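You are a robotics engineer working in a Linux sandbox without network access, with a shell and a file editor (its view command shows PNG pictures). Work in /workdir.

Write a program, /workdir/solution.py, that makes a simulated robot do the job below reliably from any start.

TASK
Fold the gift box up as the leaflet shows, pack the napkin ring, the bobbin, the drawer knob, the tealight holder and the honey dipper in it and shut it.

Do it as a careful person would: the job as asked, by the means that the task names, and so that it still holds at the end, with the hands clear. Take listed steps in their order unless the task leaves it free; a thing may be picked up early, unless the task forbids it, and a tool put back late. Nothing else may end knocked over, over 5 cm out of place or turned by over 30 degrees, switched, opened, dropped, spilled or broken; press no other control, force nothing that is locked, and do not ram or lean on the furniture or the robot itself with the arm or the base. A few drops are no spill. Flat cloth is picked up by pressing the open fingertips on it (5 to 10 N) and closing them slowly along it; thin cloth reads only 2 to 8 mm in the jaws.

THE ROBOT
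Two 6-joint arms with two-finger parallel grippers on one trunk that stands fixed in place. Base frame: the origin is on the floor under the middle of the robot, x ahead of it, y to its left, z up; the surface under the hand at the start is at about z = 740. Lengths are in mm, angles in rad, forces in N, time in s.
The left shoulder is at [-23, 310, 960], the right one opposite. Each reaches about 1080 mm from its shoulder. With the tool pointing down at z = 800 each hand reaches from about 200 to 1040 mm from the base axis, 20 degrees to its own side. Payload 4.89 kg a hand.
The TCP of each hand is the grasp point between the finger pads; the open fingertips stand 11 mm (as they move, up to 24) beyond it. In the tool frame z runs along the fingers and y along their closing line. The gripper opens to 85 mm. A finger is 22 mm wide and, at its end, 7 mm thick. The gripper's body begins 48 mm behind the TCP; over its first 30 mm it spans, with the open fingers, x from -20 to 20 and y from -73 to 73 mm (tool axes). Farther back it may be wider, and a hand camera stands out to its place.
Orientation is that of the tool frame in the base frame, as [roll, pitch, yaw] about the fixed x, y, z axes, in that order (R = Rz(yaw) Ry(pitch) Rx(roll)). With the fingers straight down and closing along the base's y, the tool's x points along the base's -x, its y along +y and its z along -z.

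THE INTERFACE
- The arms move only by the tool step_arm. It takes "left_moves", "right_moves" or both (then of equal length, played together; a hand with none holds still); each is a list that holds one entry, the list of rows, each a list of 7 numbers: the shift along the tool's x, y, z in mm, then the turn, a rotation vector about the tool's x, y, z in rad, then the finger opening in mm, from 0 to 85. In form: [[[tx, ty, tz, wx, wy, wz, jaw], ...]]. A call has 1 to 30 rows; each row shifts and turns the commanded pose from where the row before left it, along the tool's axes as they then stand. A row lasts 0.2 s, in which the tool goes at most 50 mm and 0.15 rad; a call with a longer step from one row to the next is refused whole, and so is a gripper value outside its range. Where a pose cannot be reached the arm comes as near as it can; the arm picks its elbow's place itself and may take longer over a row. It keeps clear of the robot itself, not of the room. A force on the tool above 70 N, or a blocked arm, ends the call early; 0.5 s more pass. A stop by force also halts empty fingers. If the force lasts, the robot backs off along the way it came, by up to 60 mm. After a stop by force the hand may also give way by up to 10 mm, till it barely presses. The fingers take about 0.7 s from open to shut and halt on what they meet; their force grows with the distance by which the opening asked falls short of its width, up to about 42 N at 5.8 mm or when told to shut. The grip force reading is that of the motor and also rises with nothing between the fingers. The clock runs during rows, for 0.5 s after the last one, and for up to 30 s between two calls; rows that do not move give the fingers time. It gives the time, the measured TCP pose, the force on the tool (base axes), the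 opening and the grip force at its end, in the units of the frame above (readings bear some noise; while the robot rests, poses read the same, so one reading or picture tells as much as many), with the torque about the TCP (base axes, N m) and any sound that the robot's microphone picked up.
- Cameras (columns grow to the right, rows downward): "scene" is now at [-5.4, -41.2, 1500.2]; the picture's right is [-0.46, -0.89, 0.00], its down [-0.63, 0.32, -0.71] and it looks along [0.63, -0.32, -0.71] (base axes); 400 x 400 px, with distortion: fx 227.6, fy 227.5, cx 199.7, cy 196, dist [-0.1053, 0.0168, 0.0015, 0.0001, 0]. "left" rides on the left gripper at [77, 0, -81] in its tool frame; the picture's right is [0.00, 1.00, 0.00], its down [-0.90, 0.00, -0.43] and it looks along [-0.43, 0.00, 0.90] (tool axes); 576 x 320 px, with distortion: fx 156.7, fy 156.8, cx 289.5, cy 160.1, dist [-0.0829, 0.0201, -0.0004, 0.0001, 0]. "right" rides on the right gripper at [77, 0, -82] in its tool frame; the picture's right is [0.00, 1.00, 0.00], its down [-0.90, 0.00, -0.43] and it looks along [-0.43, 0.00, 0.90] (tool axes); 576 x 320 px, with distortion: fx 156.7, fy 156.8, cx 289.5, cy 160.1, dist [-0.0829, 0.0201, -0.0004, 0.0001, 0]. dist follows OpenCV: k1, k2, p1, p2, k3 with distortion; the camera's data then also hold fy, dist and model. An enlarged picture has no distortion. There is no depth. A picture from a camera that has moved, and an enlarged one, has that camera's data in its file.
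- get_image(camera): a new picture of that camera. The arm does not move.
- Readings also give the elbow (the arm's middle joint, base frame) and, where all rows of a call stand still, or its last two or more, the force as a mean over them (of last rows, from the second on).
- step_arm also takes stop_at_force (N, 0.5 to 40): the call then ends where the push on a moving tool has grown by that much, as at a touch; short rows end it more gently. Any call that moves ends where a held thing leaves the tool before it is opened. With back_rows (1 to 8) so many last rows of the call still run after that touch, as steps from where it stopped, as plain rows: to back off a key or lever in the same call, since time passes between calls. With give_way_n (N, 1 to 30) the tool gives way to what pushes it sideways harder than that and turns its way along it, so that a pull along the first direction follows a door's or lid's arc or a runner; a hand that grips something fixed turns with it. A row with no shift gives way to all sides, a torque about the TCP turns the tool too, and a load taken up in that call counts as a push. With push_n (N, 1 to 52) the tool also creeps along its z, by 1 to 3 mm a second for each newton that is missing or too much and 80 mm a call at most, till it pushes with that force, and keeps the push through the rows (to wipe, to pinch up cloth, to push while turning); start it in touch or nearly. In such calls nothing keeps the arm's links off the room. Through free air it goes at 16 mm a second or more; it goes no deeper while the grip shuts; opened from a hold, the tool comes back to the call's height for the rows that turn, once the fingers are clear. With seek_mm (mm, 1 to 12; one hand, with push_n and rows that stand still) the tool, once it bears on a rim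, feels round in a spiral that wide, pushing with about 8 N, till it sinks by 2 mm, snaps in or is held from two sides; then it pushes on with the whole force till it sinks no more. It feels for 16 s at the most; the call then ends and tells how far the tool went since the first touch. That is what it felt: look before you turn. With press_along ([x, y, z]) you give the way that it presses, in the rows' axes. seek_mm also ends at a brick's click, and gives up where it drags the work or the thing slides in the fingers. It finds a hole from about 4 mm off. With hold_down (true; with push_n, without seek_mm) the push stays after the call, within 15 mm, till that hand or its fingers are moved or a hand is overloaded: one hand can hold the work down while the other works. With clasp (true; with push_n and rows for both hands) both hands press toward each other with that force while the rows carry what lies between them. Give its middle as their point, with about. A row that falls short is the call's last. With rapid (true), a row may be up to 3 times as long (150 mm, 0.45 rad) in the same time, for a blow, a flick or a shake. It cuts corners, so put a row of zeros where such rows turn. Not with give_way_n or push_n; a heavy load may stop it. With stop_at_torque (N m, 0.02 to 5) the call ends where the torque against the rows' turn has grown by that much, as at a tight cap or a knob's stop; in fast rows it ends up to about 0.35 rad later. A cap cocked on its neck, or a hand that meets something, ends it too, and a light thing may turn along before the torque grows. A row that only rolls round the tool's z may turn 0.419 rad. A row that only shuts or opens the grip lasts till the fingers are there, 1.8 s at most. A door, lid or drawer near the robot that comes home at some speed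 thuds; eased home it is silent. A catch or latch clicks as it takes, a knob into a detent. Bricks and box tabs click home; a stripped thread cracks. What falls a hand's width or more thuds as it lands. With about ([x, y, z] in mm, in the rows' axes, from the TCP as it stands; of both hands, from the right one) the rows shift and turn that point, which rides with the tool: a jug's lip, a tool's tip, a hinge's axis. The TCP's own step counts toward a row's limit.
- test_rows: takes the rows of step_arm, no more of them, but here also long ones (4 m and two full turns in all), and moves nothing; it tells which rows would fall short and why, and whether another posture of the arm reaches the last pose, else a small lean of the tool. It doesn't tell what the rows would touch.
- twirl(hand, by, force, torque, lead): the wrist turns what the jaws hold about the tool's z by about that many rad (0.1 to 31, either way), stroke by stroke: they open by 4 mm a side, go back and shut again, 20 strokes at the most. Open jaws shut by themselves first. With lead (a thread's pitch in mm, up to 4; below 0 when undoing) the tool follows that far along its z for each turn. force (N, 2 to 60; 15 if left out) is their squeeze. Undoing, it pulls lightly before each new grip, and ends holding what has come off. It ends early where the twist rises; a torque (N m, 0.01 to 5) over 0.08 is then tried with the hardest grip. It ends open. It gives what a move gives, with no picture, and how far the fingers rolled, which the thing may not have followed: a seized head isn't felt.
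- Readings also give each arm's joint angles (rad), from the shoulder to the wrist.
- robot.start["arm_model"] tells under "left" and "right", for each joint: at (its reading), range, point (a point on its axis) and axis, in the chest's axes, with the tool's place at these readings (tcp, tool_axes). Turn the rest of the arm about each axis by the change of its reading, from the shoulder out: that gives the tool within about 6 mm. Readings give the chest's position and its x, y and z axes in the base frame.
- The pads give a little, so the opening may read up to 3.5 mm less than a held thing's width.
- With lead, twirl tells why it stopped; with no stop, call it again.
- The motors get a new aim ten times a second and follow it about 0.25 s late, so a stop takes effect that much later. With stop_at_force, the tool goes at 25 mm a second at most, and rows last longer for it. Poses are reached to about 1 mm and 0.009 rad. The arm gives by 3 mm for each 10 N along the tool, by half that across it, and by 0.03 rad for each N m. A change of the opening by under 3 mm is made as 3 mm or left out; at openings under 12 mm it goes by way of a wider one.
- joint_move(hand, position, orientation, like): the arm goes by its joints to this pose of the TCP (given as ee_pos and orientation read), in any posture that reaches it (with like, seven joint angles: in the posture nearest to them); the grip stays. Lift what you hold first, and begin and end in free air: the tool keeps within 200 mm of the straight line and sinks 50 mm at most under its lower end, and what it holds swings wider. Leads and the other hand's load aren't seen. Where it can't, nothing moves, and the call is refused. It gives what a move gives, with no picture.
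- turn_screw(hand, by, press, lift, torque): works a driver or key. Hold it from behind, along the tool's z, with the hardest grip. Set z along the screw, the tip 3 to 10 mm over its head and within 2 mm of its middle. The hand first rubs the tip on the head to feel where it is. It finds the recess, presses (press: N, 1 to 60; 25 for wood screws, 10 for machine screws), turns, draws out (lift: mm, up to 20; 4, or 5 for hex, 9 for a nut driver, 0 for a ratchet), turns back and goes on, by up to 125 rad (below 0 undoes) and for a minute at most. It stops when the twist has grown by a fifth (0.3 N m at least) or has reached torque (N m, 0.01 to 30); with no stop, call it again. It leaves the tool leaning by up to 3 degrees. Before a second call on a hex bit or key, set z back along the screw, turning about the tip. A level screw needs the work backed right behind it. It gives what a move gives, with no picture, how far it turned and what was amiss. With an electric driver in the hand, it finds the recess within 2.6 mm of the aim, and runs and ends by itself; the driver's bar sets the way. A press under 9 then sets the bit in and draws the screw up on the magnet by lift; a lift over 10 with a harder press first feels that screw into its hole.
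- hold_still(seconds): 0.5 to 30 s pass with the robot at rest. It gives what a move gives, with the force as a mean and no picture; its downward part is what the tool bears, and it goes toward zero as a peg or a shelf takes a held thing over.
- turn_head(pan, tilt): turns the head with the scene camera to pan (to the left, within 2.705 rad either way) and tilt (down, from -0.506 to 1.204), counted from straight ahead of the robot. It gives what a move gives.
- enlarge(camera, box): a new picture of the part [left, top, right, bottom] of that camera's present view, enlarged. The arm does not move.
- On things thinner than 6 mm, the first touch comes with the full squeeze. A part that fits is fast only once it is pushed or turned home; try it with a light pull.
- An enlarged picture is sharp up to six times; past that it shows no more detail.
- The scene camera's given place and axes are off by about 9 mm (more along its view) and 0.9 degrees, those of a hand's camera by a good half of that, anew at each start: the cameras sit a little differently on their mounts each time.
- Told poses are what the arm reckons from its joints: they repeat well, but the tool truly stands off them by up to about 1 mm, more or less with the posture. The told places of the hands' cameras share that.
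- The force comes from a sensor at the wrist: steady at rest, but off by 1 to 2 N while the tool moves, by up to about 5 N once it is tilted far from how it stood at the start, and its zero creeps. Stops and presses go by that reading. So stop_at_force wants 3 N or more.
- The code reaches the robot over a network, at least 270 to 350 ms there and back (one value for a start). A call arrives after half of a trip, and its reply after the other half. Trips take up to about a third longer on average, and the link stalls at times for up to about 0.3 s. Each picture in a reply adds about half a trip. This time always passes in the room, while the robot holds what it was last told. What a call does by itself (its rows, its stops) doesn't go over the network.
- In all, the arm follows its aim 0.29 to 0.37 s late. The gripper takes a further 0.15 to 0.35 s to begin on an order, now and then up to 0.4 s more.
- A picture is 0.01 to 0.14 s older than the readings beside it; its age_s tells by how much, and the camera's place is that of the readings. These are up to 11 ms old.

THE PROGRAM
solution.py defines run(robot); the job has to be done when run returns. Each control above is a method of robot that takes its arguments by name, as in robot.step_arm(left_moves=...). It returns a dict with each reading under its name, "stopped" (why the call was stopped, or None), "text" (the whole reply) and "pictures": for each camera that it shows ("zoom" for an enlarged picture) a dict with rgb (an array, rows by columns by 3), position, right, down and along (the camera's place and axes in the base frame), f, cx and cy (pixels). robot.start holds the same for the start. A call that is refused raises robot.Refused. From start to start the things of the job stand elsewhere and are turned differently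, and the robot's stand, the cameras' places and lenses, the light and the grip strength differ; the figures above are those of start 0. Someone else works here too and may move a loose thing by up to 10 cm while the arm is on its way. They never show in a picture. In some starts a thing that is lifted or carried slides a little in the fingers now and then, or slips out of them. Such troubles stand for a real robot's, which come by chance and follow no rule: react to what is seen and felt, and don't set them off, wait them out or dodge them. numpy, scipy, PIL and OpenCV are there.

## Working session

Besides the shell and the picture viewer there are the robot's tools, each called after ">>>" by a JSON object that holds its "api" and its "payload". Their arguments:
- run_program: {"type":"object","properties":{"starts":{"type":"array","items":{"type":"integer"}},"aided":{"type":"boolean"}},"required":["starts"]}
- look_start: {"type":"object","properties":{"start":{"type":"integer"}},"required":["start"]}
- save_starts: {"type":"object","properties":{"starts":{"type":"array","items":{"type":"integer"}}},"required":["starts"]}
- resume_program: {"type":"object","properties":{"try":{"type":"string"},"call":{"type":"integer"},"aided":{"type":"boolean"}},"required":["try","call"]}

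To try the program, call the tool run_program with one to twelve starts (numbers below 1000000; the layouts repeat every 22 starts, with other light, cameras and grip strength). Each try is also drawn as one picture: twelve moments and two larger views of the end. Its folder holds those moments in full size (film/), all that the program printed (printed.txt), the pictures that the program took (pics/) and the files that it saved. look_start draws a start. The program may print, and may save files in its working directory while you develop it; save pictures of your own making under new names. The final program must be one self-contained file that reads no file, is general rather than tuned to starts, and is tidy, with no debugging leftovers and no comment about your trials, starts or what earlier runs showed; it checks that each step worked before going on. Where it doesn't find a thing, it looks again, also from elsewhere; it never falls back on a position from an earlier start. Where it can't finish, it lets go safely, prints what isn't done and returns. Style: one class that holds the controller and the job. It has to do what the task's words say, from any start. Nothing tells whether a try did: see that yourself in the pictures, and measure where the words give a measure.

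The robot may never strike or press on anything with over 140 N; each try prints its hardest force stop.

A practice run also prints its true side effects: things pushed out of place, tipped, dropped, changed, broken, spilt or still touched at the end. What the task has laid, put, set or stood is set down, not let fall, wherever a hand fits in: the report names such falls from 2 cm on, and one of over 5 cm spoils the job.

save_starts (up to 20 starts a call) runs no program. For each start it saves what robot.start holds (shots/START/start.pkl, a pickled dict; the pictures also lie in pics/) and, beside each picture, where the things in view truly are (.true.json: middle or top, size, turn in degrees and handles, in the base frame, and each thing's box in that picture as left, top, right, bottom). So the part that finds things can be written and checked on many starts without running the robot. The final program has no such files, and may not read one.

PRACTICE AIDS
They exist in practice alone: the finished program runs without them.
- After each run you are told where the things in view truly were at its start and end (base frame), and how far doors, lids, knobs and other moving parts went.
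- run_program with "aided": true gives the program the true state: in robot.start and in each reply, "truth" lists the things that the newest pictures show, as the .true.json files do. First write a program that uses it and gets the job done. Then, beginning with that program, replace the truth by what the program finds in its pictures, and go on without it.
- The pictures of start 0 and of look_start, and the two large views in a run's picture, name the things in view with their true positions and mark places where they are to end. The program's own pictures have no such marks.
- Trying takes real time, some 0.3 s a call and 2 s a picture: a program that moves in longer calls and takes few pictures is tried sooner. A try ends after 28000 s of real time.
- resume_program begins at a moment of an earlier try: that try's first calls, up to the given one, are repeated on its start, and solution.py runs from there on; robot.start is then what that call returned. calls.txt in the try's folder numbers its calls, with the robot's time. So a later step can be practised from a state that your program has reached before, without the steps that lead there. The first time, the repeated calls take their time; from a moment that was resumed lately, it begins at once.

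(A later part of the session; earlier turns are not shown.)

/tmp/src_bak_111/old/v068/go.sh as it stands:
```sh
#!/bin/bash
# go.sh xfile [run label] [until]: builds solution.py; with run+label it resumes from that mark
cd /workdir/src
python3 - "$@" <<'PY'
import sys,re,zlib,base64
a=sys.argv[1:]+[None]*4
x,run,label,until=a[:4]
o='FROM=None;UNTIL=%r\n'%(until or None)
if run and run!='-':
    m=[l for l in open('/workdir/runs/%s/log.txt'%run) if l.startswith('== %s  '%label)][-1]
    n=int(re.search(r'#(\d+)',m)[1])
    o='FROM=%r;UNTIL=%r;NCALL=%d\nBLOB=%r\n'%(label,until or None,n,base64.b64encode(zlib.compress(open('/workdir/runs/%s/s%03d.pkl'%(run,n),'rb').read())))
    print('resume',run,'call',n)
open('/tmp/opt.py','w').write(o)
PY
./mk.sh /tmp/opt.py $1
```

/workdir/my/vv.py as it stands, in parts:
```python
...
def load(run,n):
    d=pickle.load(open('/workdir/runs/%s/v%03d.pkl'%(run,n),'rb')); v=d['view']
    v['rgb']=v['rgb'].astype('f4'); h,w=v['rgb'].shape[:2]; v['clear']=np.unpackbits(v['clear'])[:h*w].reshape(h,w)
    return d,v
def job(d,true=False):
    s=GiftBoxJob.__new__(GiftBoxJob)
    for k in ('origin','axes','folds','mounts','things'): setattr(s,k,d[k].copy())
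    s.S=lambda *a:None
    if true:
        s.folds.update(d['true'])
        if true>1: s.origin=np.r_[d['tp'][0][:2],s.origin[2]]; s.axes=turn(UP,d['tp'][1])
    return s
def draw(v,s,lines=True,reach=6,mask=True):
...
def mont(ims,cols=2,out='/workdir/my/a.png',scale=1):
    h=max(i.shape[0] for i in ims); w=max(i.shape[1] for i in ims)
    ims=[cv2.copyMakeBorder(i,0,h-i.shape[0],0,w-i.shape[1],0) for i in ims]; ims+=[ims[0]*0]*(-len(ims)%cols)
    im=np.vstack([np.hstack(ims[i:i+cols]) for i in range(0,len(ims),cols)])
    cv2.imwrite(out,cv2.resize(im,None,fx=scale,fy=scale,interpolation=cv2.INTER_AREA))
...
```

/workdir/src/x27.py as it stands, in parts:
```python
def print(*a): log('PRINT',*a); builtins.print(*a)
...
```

```bash
cd /workdir/my; cut -c1-260 ../runs/117_start136/log.txt | head -8; python3 - <<'EOF'
from vv import *
run='117_start136'; ims=[]
for n in (1,2,3,5,7,9,11,13,15,16):
    d,v=load(run,n); ims.append(cv2.resize(draw(v,job(d,2)),(384,240)))
mont(ims,4)
EOF
```

```text
Traceback (most recent call last):
  File "solution.py", line 2060, in run
    s.survey(); s.mark('end'); s.call('get_image',camera='scene'); s.shown={}; s.S('final')
    ~~~~~~~~^^
  File "solution.py", line 1133, in survey
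    raise Trouble("the blank is not to be seen")
<run_path>.Trouble: the blank is not to be seen
```

View /workdir/my/a.png

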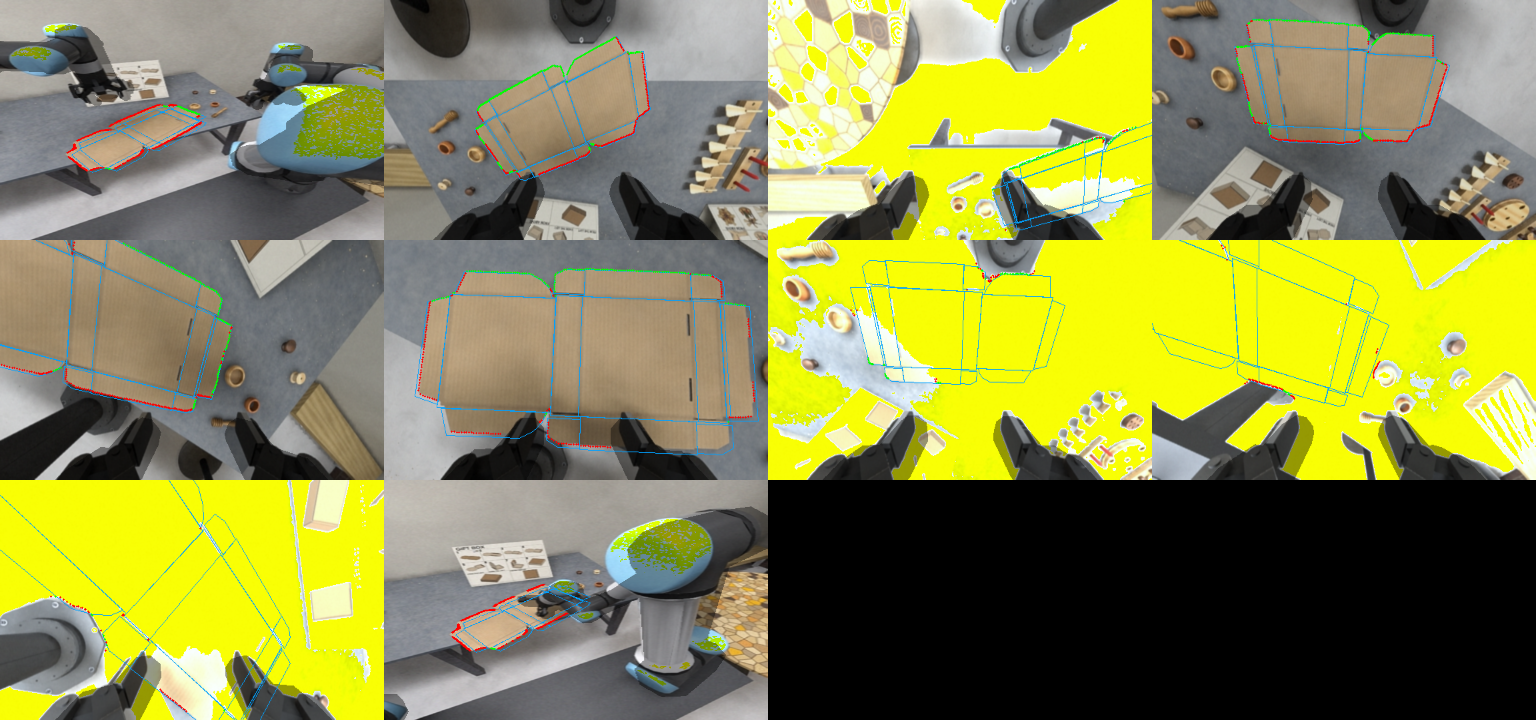

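```bash
cd /workdir; ls runs/117_start136/pics | head -30 | tr '\n' ' '; python3 - <<'EOF'
import glob,json,cv2,numpy as np
ims=[]
for f in sorted(glob.glob('runs/117_start136/pics/*.png'))[:16]:
    im=cv2.imread(f); j=json.load(open(f[:-4]+'.json')) if glob.glob(f[:-4]+'.json') else {}
    print(f.split('/')[-1],im.shape,np.median(im),round((im.min(-1)>250).mean(),2),[k for k in j if k not in ('position','right','down','along','f','cx','cy')])
    ims.append(cv2.resize(im,(360,200)))
ims+=[ims[0]*0]*(-len(ims)%4)
cv2.imwrite('my/a.png',np.vstack([np.hstack(ims[i:i+4]) for i in range(0,len(ims),4)]))
EOF
```

```text
000_left.json 000_left.png 000_right.json 000_right.png 000_scene.json 000_scene.png 001_zoom.json 001_zoom.png 002_zoom.json 002_zoom.png 003_zoom.json 003_zoom.png 006_zoom.json 006_zoom.png 008_zoom.json 008_zoom.png 011_zoom.json 011_zoom.png 013_zoom.json 013_zoom.png 016_zoom.json 016_zoom.png 019_zoom.json 019_zoom.png 020_zoom.json 020_zoom.png 024_zoom.json 024_zoom.png 025_zoom.json 025_zoom.png 000_left.png (320, 576, 3) 128.0 0.0 ['fy', 'dist', 'model', 'age_s']
000_right.png (320, 576, 3) 254.0 0.54 ['fy', 'dist', 'model', 'age_s']
000_scene.png (400, 400, 3) 146.0 0.01 ['fy', 'dist', 'model', 'age_s']
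001_zoom.png (400, 400, 3) 148.0 0.0 ['age_s']
002_zoom.png (320, 576, 3) 126.0 0.0 ['age_s']
003_zoom.png (320, 576, 3) 253.0 0.44 ['age_s']
006_zoom.png (320, 576, 3) 120.0 0.0 ['age_s']
008_zoom.png (320, 576, 3) 116.0 0.0 ['age_s']
011_zoom.png (320, 576, 3) 128.0 0.0 ['age_s']
013_zoom.png (320, 576, 3) 254.0 0.63 ['age_s']
016_zoom.png (320, 576, 3) 254.0 0.71 ['age_s']
019_zoom.png (320, 576, 3) 254.0 0.72 ['age_s']
020_zoom.png (400, 400, 3) 155.0 0.0 ['age_s']
024_zoom.png (400, 400, 3) 156.0 0.0 ['age_s']
025_zoom.png (320, 576, 3) 121.0 0.0 ['age_s']
026_zoom.png (320, 576, 3) 254.0 0.48 ['age_s']
```

View /workdir/my/a.png

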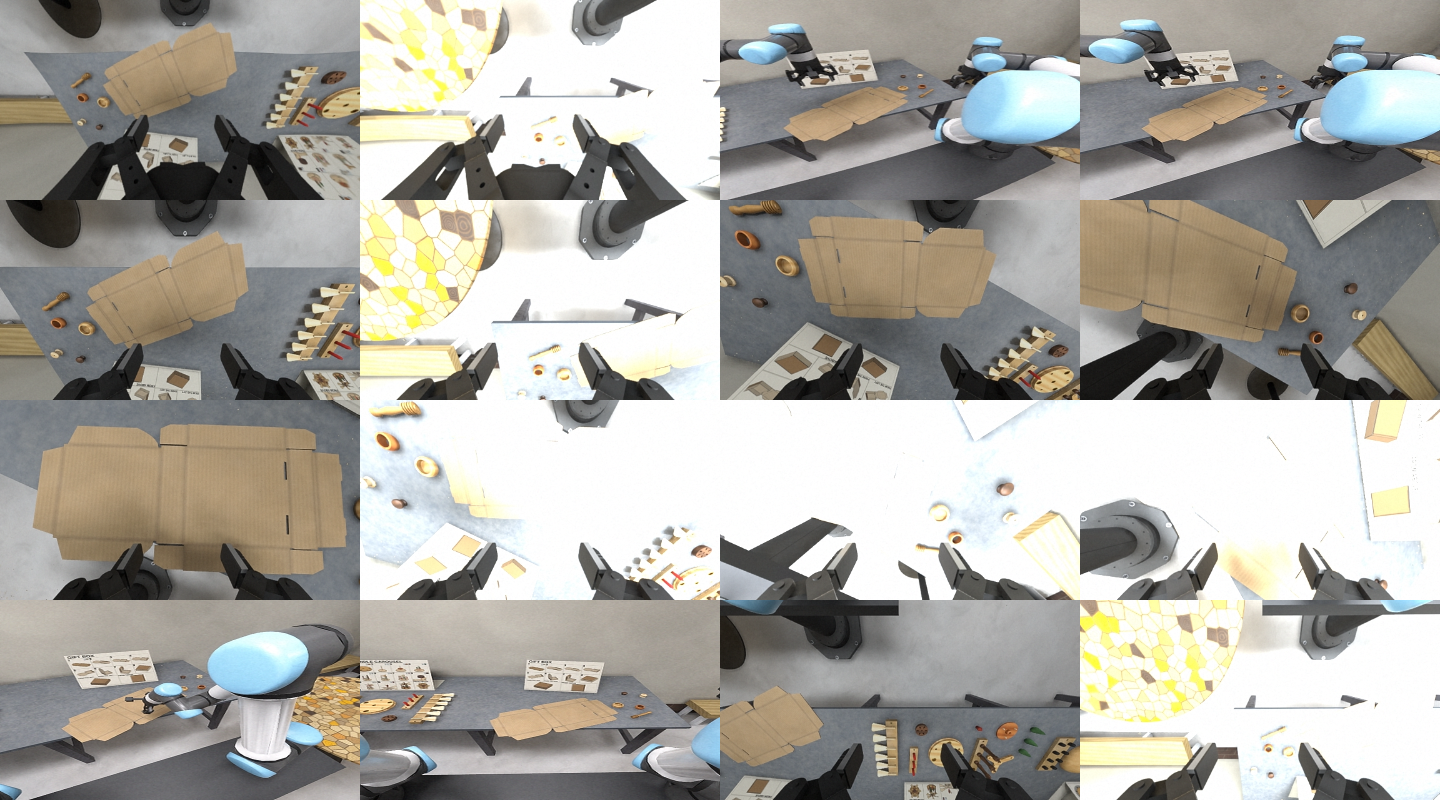

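```bash
cd /workdir/src; grep -n "self\.look(\|view_of(" c_*.py d_*.py e_*.py b_*.py | cut -c1-210; sed -n 21,43p c_eyes.py; sed -n 134,171p c_eyes.py; grep -n "def run" -B26 -A42 e_job.py
```

```text
c_eyes.py:21:    def view_of(self, target, distance, sight=-UP, wide=None, hands=HANDS):
c_eyes.py:35:                return self.look(hand)
c_eyes.py:115:        there = self.trusting or self.fit_box([self.look(hand) for hand in HANDS]) and self.shift_from(before) < 8
c_eyes.py:129:            view = self.view_of(y * Y, distance + max(60 * (not guesses), 80 * sloping), sight, Y)
c_eyes.py:180:            glances = [self.look(camera) for camera in ("scene", *HANDS)]
c_eyes.py:185:                views.append(self.view_of(y * Y, distance, np.array(sight), np.array(wide), [hand]))
c_eyes.py:186:            views = [view for view in views if view] + [self.look("scene")]
c_eyes.py:192:                    views += [view for view in [self.view_of(target, 400, wide=along @ self.axes)] if view]
c_eyes.py:236:            views += [view for view in [self.view_of((target - self.origin) @ self.axes * [1, 1, 0], 360)] if view]
d_move.py:73:            before, moved = self.things[name][0], self.refind(name, [self.look(hand)]) if not sure else 0
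d_move.py:132:        if self.refind(name, [self.peer() if self.is_inside(name) else self.look(hand)]) == np.inf:
d_move.py:173:        view = self.view_of(np.zeros(3), 235, wide=Y)
d_move.py:176:        return view or self.look("scene")
    def view_of(self, target, distance, sight=-UP, wide=None, hands=HANDS):
        """Takes a hand to where its camera sees target, as nearly as can be along sight, and looks."""
        poses = [(target - distance * axes @ SIGHT - axes @ CAMERA, axes, 85) for axes in LOOKING]
        costs = np.array([np.degrees(np.arccos(min(1, pose[1] @ SIGHT @ unit(sight)))) / 5 for pose in poses])
        costs += 0 if wide is None else np.array([4 - 4 * pose[1][:, 1] @ wide for pose in poses])
        found, obstacles = [], self.obstacles()
        for hand in hands:
            q, shapes, room = self.postures(hand, poses, obstacles)
            room = np.minimum(room, shapes[:, FINGERS:, 0, 2].min(1) - self.origin[2] - 50)
            effort = np.abs(q - self.joints(hand)).max(1)
            found += [(costs[k] + effort[k], hand, k) for k in np.flatnonzero(room > 18)]
        for _, hand, k in sorted(found)[:6]:
            try:
                self.travel({hand: poses[k], OTHER[hand]: self.resting(OTHER[hand])})
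                return self.look(hand)
            except Trouble:
                continue
        return None

    def frames(self, folds=None, origin=None, axes=None):
        """The panels' turns and shifts into the base frame."""
        origin, axes = (self.origin, self.axes) if origin is None else (origin, axes)
        return {name: (axes @ rotation, origin + axes @ shift) for name, (rotation, shift) in panel_frames(folds or self.folds).items()}
            for afresh in (False, True) * bool(view):
                self.folds.update(guesses)
                if afresh and not self.seek_box([view], 40):
                    break
                if self.fit_folds(view, guesses, loose):
                    return
        raise Trouble("the box is not to be seen")

    def fit_folds(self, view, guessed, loose):
        """Fits the box from the guessed angles and from a scan's; keeps the scan's unless they agree clearly less."""
        share = self.fit_box([view], loose)
        if not guessed:
            return share
        folds, place = dict(self.folds), (self.origin, self.axes)
        for name in guessed:
            self.folds.update(self.scan_folds(view, *["back wall"] * (name == "lid"), name))
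        scanned = self.fit_box([view], loose)
        if share > max(0.8, scanned + 0.06):
            self.folds = folds
            self.relocate(*place)
            return share
        return scanned

    def scan_folds(self, view, *names):
        """The angles at which panels best cover the card in a picture; an ear over flat card shows by its shade."""
        mount, light, name = self.mounts[view["camera"]], view["rgb"].sum(-1), names[-1]
        card = np.clip((warmth(view["rgb"]) - 0.06) * 30, -1, 1) * view["clear"] * (light > 60)
        flat = [solid for other, solid in zip(PANELS, panel_solids(self.frames())) if other != name and np.ptp(solid[:, 2]) < 12]
        dark = np.clip((0.88 - light / cv2.morphologyEx(light + 1, cv2.MORPH_CLOSE, np.ones((25, 25)))) * 12, -1, 1)
        dark *= view["clear"] * shadow(view, mount, flat) * ("ear" in name)

        def score(folds):
            solids = panel_solids(self.frames({**self.folds, **folds}))
            own = shadow(view, mount, [solids[list(PANELS).index(name)]])
            cover = (shadow(view, mount, solids) * card).sum() + (own * dark).sum()
            return cover - 0.5 * abs(folds[name] - self.folds[name])
        angles = range(-72 if "ear" in name else 0, 130, 3) if len(names) == 1 else range(0, 97, 6)
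        return max((dict(zip(names, choice)) for choice in itertools.product(angles, repeat=len(names))), key=score)
57-        for tries in range(7):
58-            try:
59-                if trouble:
60-                    self.release()
61-                if trouble and self.edge:
62-                    before = self.corners()
63-                    self.inspect({panel: self.folds[panel]} if panel else {}, crease_of(panel)[0][1] if panel else 0)
64-                    self.trusting = isinstance(trouble, Astray) and self.shift_from(before) < 4
65-                    if tries in (2, 4) and not self.trusting:
66-                        self.place_blank()
67-                trouble, self.whim = None, 2.5 * tries
68-                if step():
69-                    return True
70-                self.S('NOT YET')
71-            except (Trouble, ValueError, self.robot.Refused) as error:
72-                trouble = error
73-                print(f"Trying again: {error}.")
74-        return False
75-
76-    def steps(self):
77-        """What has to be done, in its order: a description, the step, and the panel that it moves."""
78-        steps = [("find the blank and the things", self.find_all, None)]
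79-        steps += [(f"fold the {name}", functools.partial(self.fold, name), name) for name in (*FOLDS, "back wall")]
80-        steps += [(f"pack the {name}", functools.partial(self.pack, name), None) for name in THINGS]
81-        return steps + [("shut the lid", self.shut, "lid")]
82-
83:    def run(self):
84-        steps = self.steps()
85-        while steps and self.achieve(*steps[0][1:]):
86-            steps.pop(0)
87-        try:
88-            self.release()
89-            self.travel({hand: self.resting(hand) for hand in HANDS})
90-        except (Trouble, self.robot.Refused) as error:
91-            print(f"The hands stay where they are: {error}.")
92-        print("Not done: " + "; ".join(step[0] for step in steps) if steps else "The box is folded, packed and shut.")
```

```bash
cd /workdir/src; ls; wc -l *.py; cat go.sh; cat c_eyes.py
```

```text
a_head.py
a_see.py
b_motion.py
c_eyes.py
c_fold.py
d_move.py
dev.py
e_job.py
ed.py
final.py
go.sh
mk.sh
mock.py
old
r4.sh
wrap.py
x25.py
x26.py
x27.py
x28.py
x29.py
   329 a_head.py
   264 a_see.py
   345 b_motion.py
   258 c_eyes.py
   302 c_fold.py
   377 d_move.py
    75 dev.py
    92 e_job.py
     4 ed.py
    13 final.py
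    28 mock.py
    41 wrap.py
     6 x25.py
    25 x26.py
    18 x27.py
    51 x28.py
    32 x29.py
  2260 total
#!/bin/bash
# go.sh xfile [run,run.. label] [until]: builds solution.py; with runs+label it resumes from that mark
cd /workdir/src
python3 - "$@" <<'PY'
import sys,re,zlib,base64
a=sys.argv[1:]+[None]*4
x,runs,label,until=a[:4]
o='FROM=None;UNTIL=%r\n'%(until or None)
if runs and runs!='-':
    o='FROM=%r;UNTIL=%r;BLOBS=[]\n'%(label,until or None)
    for run in runs.split(','):
        run,*at=run.split('#')
        m=[l for l in open('/workdir/runs/%s/log.txt'%run) if l.startswith('== ') and ('  #%s '%at[0] in l if at else l.startswith('== %s  '%label))][-1]
        n=int(re.search(r'#(\d+)',m)[1]); t=int(re.search(r't=(\d+)',m)[1])
        o+='BLOBS.append((%d,%d,%r,%r))\n'%(t,n,m[3:].split('  ')[0],base64.b64encode(zlib.compress(open('/workdir/runs/%s/s%03d.pkl'%(run,n),'rb').read())))
        print('resume',run,'call',n,'t',t)
open('/tmp/opt.py','w').write(o)
PY
./mk.sh /tmp/opt.py $1

    # ----- seeing -----

    def look(self, camera):
        """A picture with its camera's place, and the part of it that the arms leave clear."""
        picture = self.call("enlarge", camera=camera, box=FRAMING[camera])["pictures"]["zoom"]
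        view = {"camera": camera, "rgb": cv2.GaussianBlur(picture["rgb"].astype(np.float32), (0, 0), 0.7),
                "place": np.array(picture["position"]), "f": picture["f"], "centre": np.array([picture["cx"], picture["cy"]]),
                "axes": np.column_stack([picture[key] for key in ("right", "down", "along")])}
        solids = []
        for hand in HANDS:
            ends = arm_shape(hand, self.joints(hand), self.aim[hand][2] and self.reading[hand + "_opening"])[2][0]
            first = FINGERS - 2 if hand == camera else 0
            solids += [(pair[:, None] + (radius + 4) * AROUND).reshape(-1, 3) for pair, radius in zip(ends[first:], RADII[first:])]
        view["clear"] = 1 - shadow(view, self.mounts[camera], solids)
        if camera not in self.gains:
            self.gains[camera] = white_balance(view)
        view["rgb"] *= self.gains[camera]
        return view

    def view_of(self, target, distance, sight=-UP, wide=None, hands=HANDS):
        """Takes a hand to where its camera sees target, as nearly as can be along sight, and looks."""
        poses = [(target - distance * axes @ SIGHT - axes @ CAMERA, axes, 85) for axes in LOOKING]
        costs = np.array([np.degrees(np.arccos(min(1, pose[1] @ SIGHT @ unit(sight)))) / 5 for pose in poses])
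        costs += 0 if wide is None else np.array([4 - 4 * pose[1][:, 1] @ wide for pose in poses])
        found, obstacles = [], self.obstacles()
        for hand in hands:
            q, shapes, room = self.postures(hand, poses, obstacles)
            room = np.minimum(room, shapes[:, FINGERS:, 0, 2].min(1) - self.origin[2] - 50)
            effort = np.abs(q - self.joints(hand)).max(1)
            found += [(costs[k] + effort[k], hand, k) for k in np.flatnonzero(room > 18)]
        for _, hand, k in sorted(found)[:6]:
            try:
                self.travel({hand: poses[k], OTHER[hand]: self.resting(OTHER[hand])})
                return self.look(hand)
            except Trouble:
                continue
        return None

    def frames(self, folds=None, origin=None, axes=None):
        """The panels' turns and shifts into the base frame."""
        origin, axes = (self.origin, self.axes) if origin is None else (origin, axes)
        return {name: (axes @ rotation, origin + axes @ shift) for name, (rotation, shift) in panel_frames(folds or self.folds).items()}

    def fit_box(self, views, loose=(), calibrate=False):
        """Fits the box's place and loose folds to its outline in the views; keeps them if the outline bears them out.

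        Returns the share of the outline that agrees, or 0.
        """
        names = [name for name in PANELS if name in loose or abs(self.folds[name]) > 4 or name == "lid" and self.slope() > 10]
        cameras = sorted({view["camera"] for view in views})
        spread = np.r_[40, 40, 8, [8 if name in loose else 2.5 for name in names],
                       np.tile(np.repeat([5, 0.01] if calibrate else [1.3, 0.002], 3), len(cameras))]
        panels, points, _ = rim_points()

        def state(x):
            x = x * spread
            folds = {**self.folds, **{name: self.folds[name] + change for name, change in zip(names, x[3:])}}
            mounts = {**self.mounts, **{c: self.mounts[c] + change for c, change in zip(cameras, x[3 + len(names):].reshape(-1, 6))}}
            return folds, self.origin + [*x[:2], 0], turn(UP, x[2]) @ self.axes, mounts

        def misses(x):
            *box, mounts = state(x)
            frames = self.frames(*box)
            return np.concatenate([
                ((project(view, mounts[view["camera"]], placed(frames, panels[k], points[k])) - edge) * normals).sum(1)
                for view, (k, normals, edge, _) in zip(views, matches)])
        x = np.zeros(len(spread))
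        for reach in (14, 8, 4, 3):
            *box, mounts = state(x)
            matches = [match_outline(view, mounts[view["camera"]], self.frames(*box), reach) for view in views]
            miss = misses(x)
            slopes = np.column_stack([(misses(x + step) - miss) / 1e-3 for step in 1e-3 * np.eye(len(x))])
            for _ in range(5):
                weights = 0.3 / (1 + (miss / (0.25 * reach)) ** 2)
                certainty = slopes.T @ (slopes * weights[:, None]) + np.eye(len(x))
                step = np.linalg.solve(certainty, slopes.T @ (weights * miss) + x)
                x, miss = x - step, miss - slopes @ step
        doubt = spread * np.sqrt(np.diag(np.linalg.inv(certainty)))
        rim = placed(self.frames(*state(x)[:3]), panels, points)
        allowed = [np.maximum(1.3, 1.8 * view["f"] / np.linalg.norm(rim[m[0]] - view["place"], axis=1)) for view, m in zip(views, matches)]
        close = np.abs(miss) < np.concatenate(allowed)
        agreed = [part.sum() for part in np.split(close, np.cumsum([len(m[0]) for m in matches])[:-1])]
        self.note = (list(zip(agreed, [m[3] for m in matches])), doubt[:3], [doubt[3 + names.index(n)] for n in loose])
        belied = any(count < 0.55 * m[3] - 12 for count, m in zip(agreed, matches))
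        if belied or sum(agreed) < 50 or (doubt[:3] > [3, 3, 0.8]).any():
            return 0
        folds, *place, mounts = state(x)
        self.relocate(*place)
        self.folds.update({name: folds[name] for name in loose})
        if calibrate:
            self.mounts = mounts
        return sum(agreed) / sum(m[3] for m in matches)

    def seek_box(self, views, span):
        """Finds the box afresh in the views, turned by up to span either way."""
        for step in (4, 2):
            headings = heading_of(self.axes[:, 0]) + np.arange(-span, span + 1, step)
            share, origin, heading = search_box(views, self.mounts, self.folds, self.origin, headings)
            if share < 0.25:
                return False
            self.relocate(origin, turn(UP, heading))
            span = 4
        return True

    def corners(self):
        return outline_of("base", panel_frames({})) @ self.axes.T + self.origin

    def shift_from(self, corners):
        return np.linalg.norm(self.corners() - corners, axis=1).max()

    def check_place(self):
        """Makes sure that the hands' cameras show the box where it is thought to be."""
        place, before = (self.origin, self.axes), self.corners()
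        there = self.trusting or self.fit_box([self.look(hand) for hand in HANDS]) and self.shift_from(before) < 8
        self.relocate(*place)
        self.trusting = False
        if not there:
            raise Astray("the box is not where it was")

    def inspect(self, guesses=(), y=80, first_sight=-UP):
        """Looks at the box, that far along it, for its place and the angles of the panels that are guessed."""
        self.let_go()
        self.folds.update(guesses)
        sloping = bool(10 < self.slope() < 70)
        y, loose = min(y, 170), {*guesses, *("back wall", "lid") * (sloping or "lid" in guesses)}
        sights = (first_sight, 300), (-UP, 400), (Y - 2 * UP, 380), (X - 2 * UP, 440), (-Y - 2 * UP, 380)
        for sight, distance in sights:
            view = self.view_of(y * Y, distance + max(60 * (not guesses), 80 * sloping), sight, Y)
            if view and self.rocked and self.scan_folds(view, "base")["base"] > 0.5 * self.slope():
                self.press_base()
                continue
            self.rocked &= not view
            for afresh in (False, True) * bool(view):
                self.folds.update(guesses)
                if afresh and not self.seek_box([view], 40):
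                    break
                if self.fit_folds(view, guesses, loose):
                    return
        raise Trouble("the box is not to be seen")

    def fit_folds(self, view, guessed, loose):
        """Fits the box from the guessed angles and from a scan's; keeps the scan's unless they agree clearly less."""
        share = self.fit_box([view], loose)
        if not guessed:
            return share
        folds, place = dict(self.folds), (self.origin, self.axes)
        for name in guessed:
            self.folds.update(self.scan_folds(view, *["back wall"] * (name == "lid"), name))
        scanned = self.fit_box([view], loose)
        if share > max(0.8, scanned + 0.06):
            self.folds = folds
            self.relocate(*place)
            return share
        return scanned

    def scan_folds(self, view, *names):
        """The angles at which panels best cover the card in a picture; an ear over flat card shows by its shade."""
        mount, light, name = self.mounts[view["camera"]], view["rgb"].sum(-1), names[-1]
        card = np.clip((warmth(view["rgb"]) - 0.06) * 30, -1, 1) * view["clear"] * (light > 60)
        flat = [solid for other, solid in zip(PANELS, panel_solids(self.frames())) if other != name and np.ptp(solid[:, 2]) < 12]
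        dark = np.clip((0.88 - light / cv2.morphologyEx(light + 1, cv2.MORPH_CLOSE, np.ones((25, 25)))) * 12, -1, 1)
        dark *= view["clear"] * shadow(view, mount, flat) * ("ear" in name)

        def score(folds):
            solids = panel_solids(self.frames({**self.folds, **folds}))
            own = shadow(view, mount, [solids[list(PANELS).index(name)]])
            cover = (shadow(view, mount, solids) * card).sum() + (own * dark).sum()
            return cover - 0.5 * abs(folds[name] - self.folds[name])
        angles = range(-72 if "ear" in name else 0, 130, 3) if len(names) == 1 else range(0, 97, 6)
        return max((dict(zip(names, choice)) for choice in itertools.product(angles, repeat=len(names))), key=score)

    def survey(self):
        """Finds the blank, learns from it how the cameras sit, and maps the table."""
        self.origin = 700 * X + TABLE * UP
        for pan in (None, 0.0, 0.7, -0.7):
            if pan is not None:
                self.travel({hand: self.resting(hand) for hand in HANDS})
                self.call("turn_head", pan=pan, tilt=0.75)
            glances = [self.look(camera) for camera in ("scene", *HANDS)]
            if not self.seek_box(glances, 180):
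                continue
            views = []
            for hand, (y, distance, sight, wide) in itertools.product(HANDS, SURVEY):
                views.append(self.view_of(y * Y, distance, np.array(sight), np.array(wide), [hand]))
            views = [view for view in views if view] + [self.look("scene")]
            if self.seek_box(views, 40) and self.fit_box(views, calibrate=True):
                self.map_table(views)
                along = np.cross(UP, self.edge[0])
                for far in (330, 560):    # the table where the lid will lie, and behind it
                    target = (self.workplace() + far * along + 40 * self.edge[0] - self.origin) @ self.axes
                    views += [view for view in [self.view_of(target, 400, wide=along @ self.axes)] if view]
                self.map_table(views)
                return self.find_things(THINGS, views)
        raise Trouble("the blank is not to be seen")

    def map_table(self, views):
        """Maps the table's front edge, its free top, and how far each place is from other things that stand on it."""
        apart = distance_from(footprint(self.folds, self.origin, self.axes))
        looks = bare_table([overhead(view, self.mounts[view["camera"]], self.origin[2]) for view in views], (apart > 20) & (apart < 150))
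        bare = np.nansum(looks, 0) > 0.45 * np.isfinite(looks).sum(0)
        bare = cv2.morphologyEx(bare.astype(np.uint8), cv2.MORPH_OPEN, disc(10))
        labels = cv2.connectedComponents(bare | (apart < 16))[1]
        top = labels == labels[apart == 0][0]
        self.edge = normal, offset = strongest_edge(looks, (apart < 25) | (apart > 400) | (distance_from(top) > 20), np.arange(-80, 80, 0.5))
        depth, along = GRID @ normal[:2] - offset, GRID @ np.cross(UP, normal)[:2]
        beyond = (depth < 8) | (along < np.percentile(along[top & (depth > 30)], 1) + 8)
        free = cv2.morphologyEx((top | beyond).astype(np.uint8), cv2.MORPH_CLOSE, disc(45))
        self.top = (free > 0) & ~beyond
        self.clutter = distance_from(1 - free) - distance_from(free)

    def spot_things(self, names, views, area):
        """The patches of wood in an area that the other things do not account for."""
        known = [capsule_of(name, *place) for name, place in self.things.items() if name not in names]
        return wooden_things(views, self.mounts, self.frames(), self.origin[2] + 13, area, known)

    def match_costs(self, names, patches):
        """How ill each patch suits each thing, which lies near where it was last seen or else among the others."""
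        likely = [patch["centre"] for patch in patches if min(unlikeness(name, patch) for name in THINGS) < 1.5]
        middle = np.median([self.workplace(), *likely], 0)
        costs = np.zeros((len(names), len(patches)))
        for (row, name), (column, patch) in itertools.product(enumerate(names), enumerate(patches)):
            expected, spread = (self.last_seen[name], 200) if name in self.last_seen else (middle, 350)
            costs[row, column] = unlikeness(name, patch) + np.linalg.norm(patch["centre"] - expected) / spread
        return costs

    def find_things(self, names, views=()):
        """Looks into the box and over the table until each of these things is found."""
        self.last_seen.update({name: self.things.pop(name)[0] for name in names if name in self.things})
        views, targets = list(views), [self.last_seen[name] for name in names if name in self.last_seen]
        if self.folds["front wall"] > 80:
            views.append(self.peer())
        normal, along = self.edge[0], np.cross(UP, self.edge[0])
        targets += [self.workplace() + inward * normal + aside * along for inward, aside in SEARCH]
        for count, target in enumerate(targets):
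            views += [view for view in [self.view_of((target - self.origin) @ self.axes * [1, 1, 0], 360)] if view]
            patches = self.spot_things(names, views, distance_from(self.top) < 20)
            costs = self.match_costs(names, patches)
            rows, columns = linear_sum_assignment(costs)
            self.note = costs[rows, columns]; self.S('things %s' % self.note)
            if len(rows) == len(names) and costs[rows, columns].max() < 2 + 0.22 * count:
                self.things.update({name: (patches[k]["centre"], patches[k]["heading"]) for name, k in zip(names, columns)})
                return
        raise Trouble("not all the things are to be seen")

    def refind(self, name, views, reach=45):
        """Takes a thing's place from close views; returns how far it was from where it was thought to be."""
        centre, heading = self.things[name]
        near = np.linalg.norm(GRID - centre[:2], axis=-1) < reach + THINGS[name][0] / 2 + 12
        patches = self.spot_things([name], views, near)
        costs = [unlikeness(name, patch) + np.linalg.norm(patch["centre"] - centre) / reach for patch in patches]
        self.note = costs
        if min(costs, default=9) > 3:
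            return np.inf
        patch = patches[np.argmin(costs)]
        self.things[name] = patch["centre"], patch["heading"]
        now, before = capsule_of(name, *self.things[name])[0], capsule_of(name, centre, heading)[0]
        return np.linalg.norm(now[:, None] - before, axis=-1).min(1).max()
```

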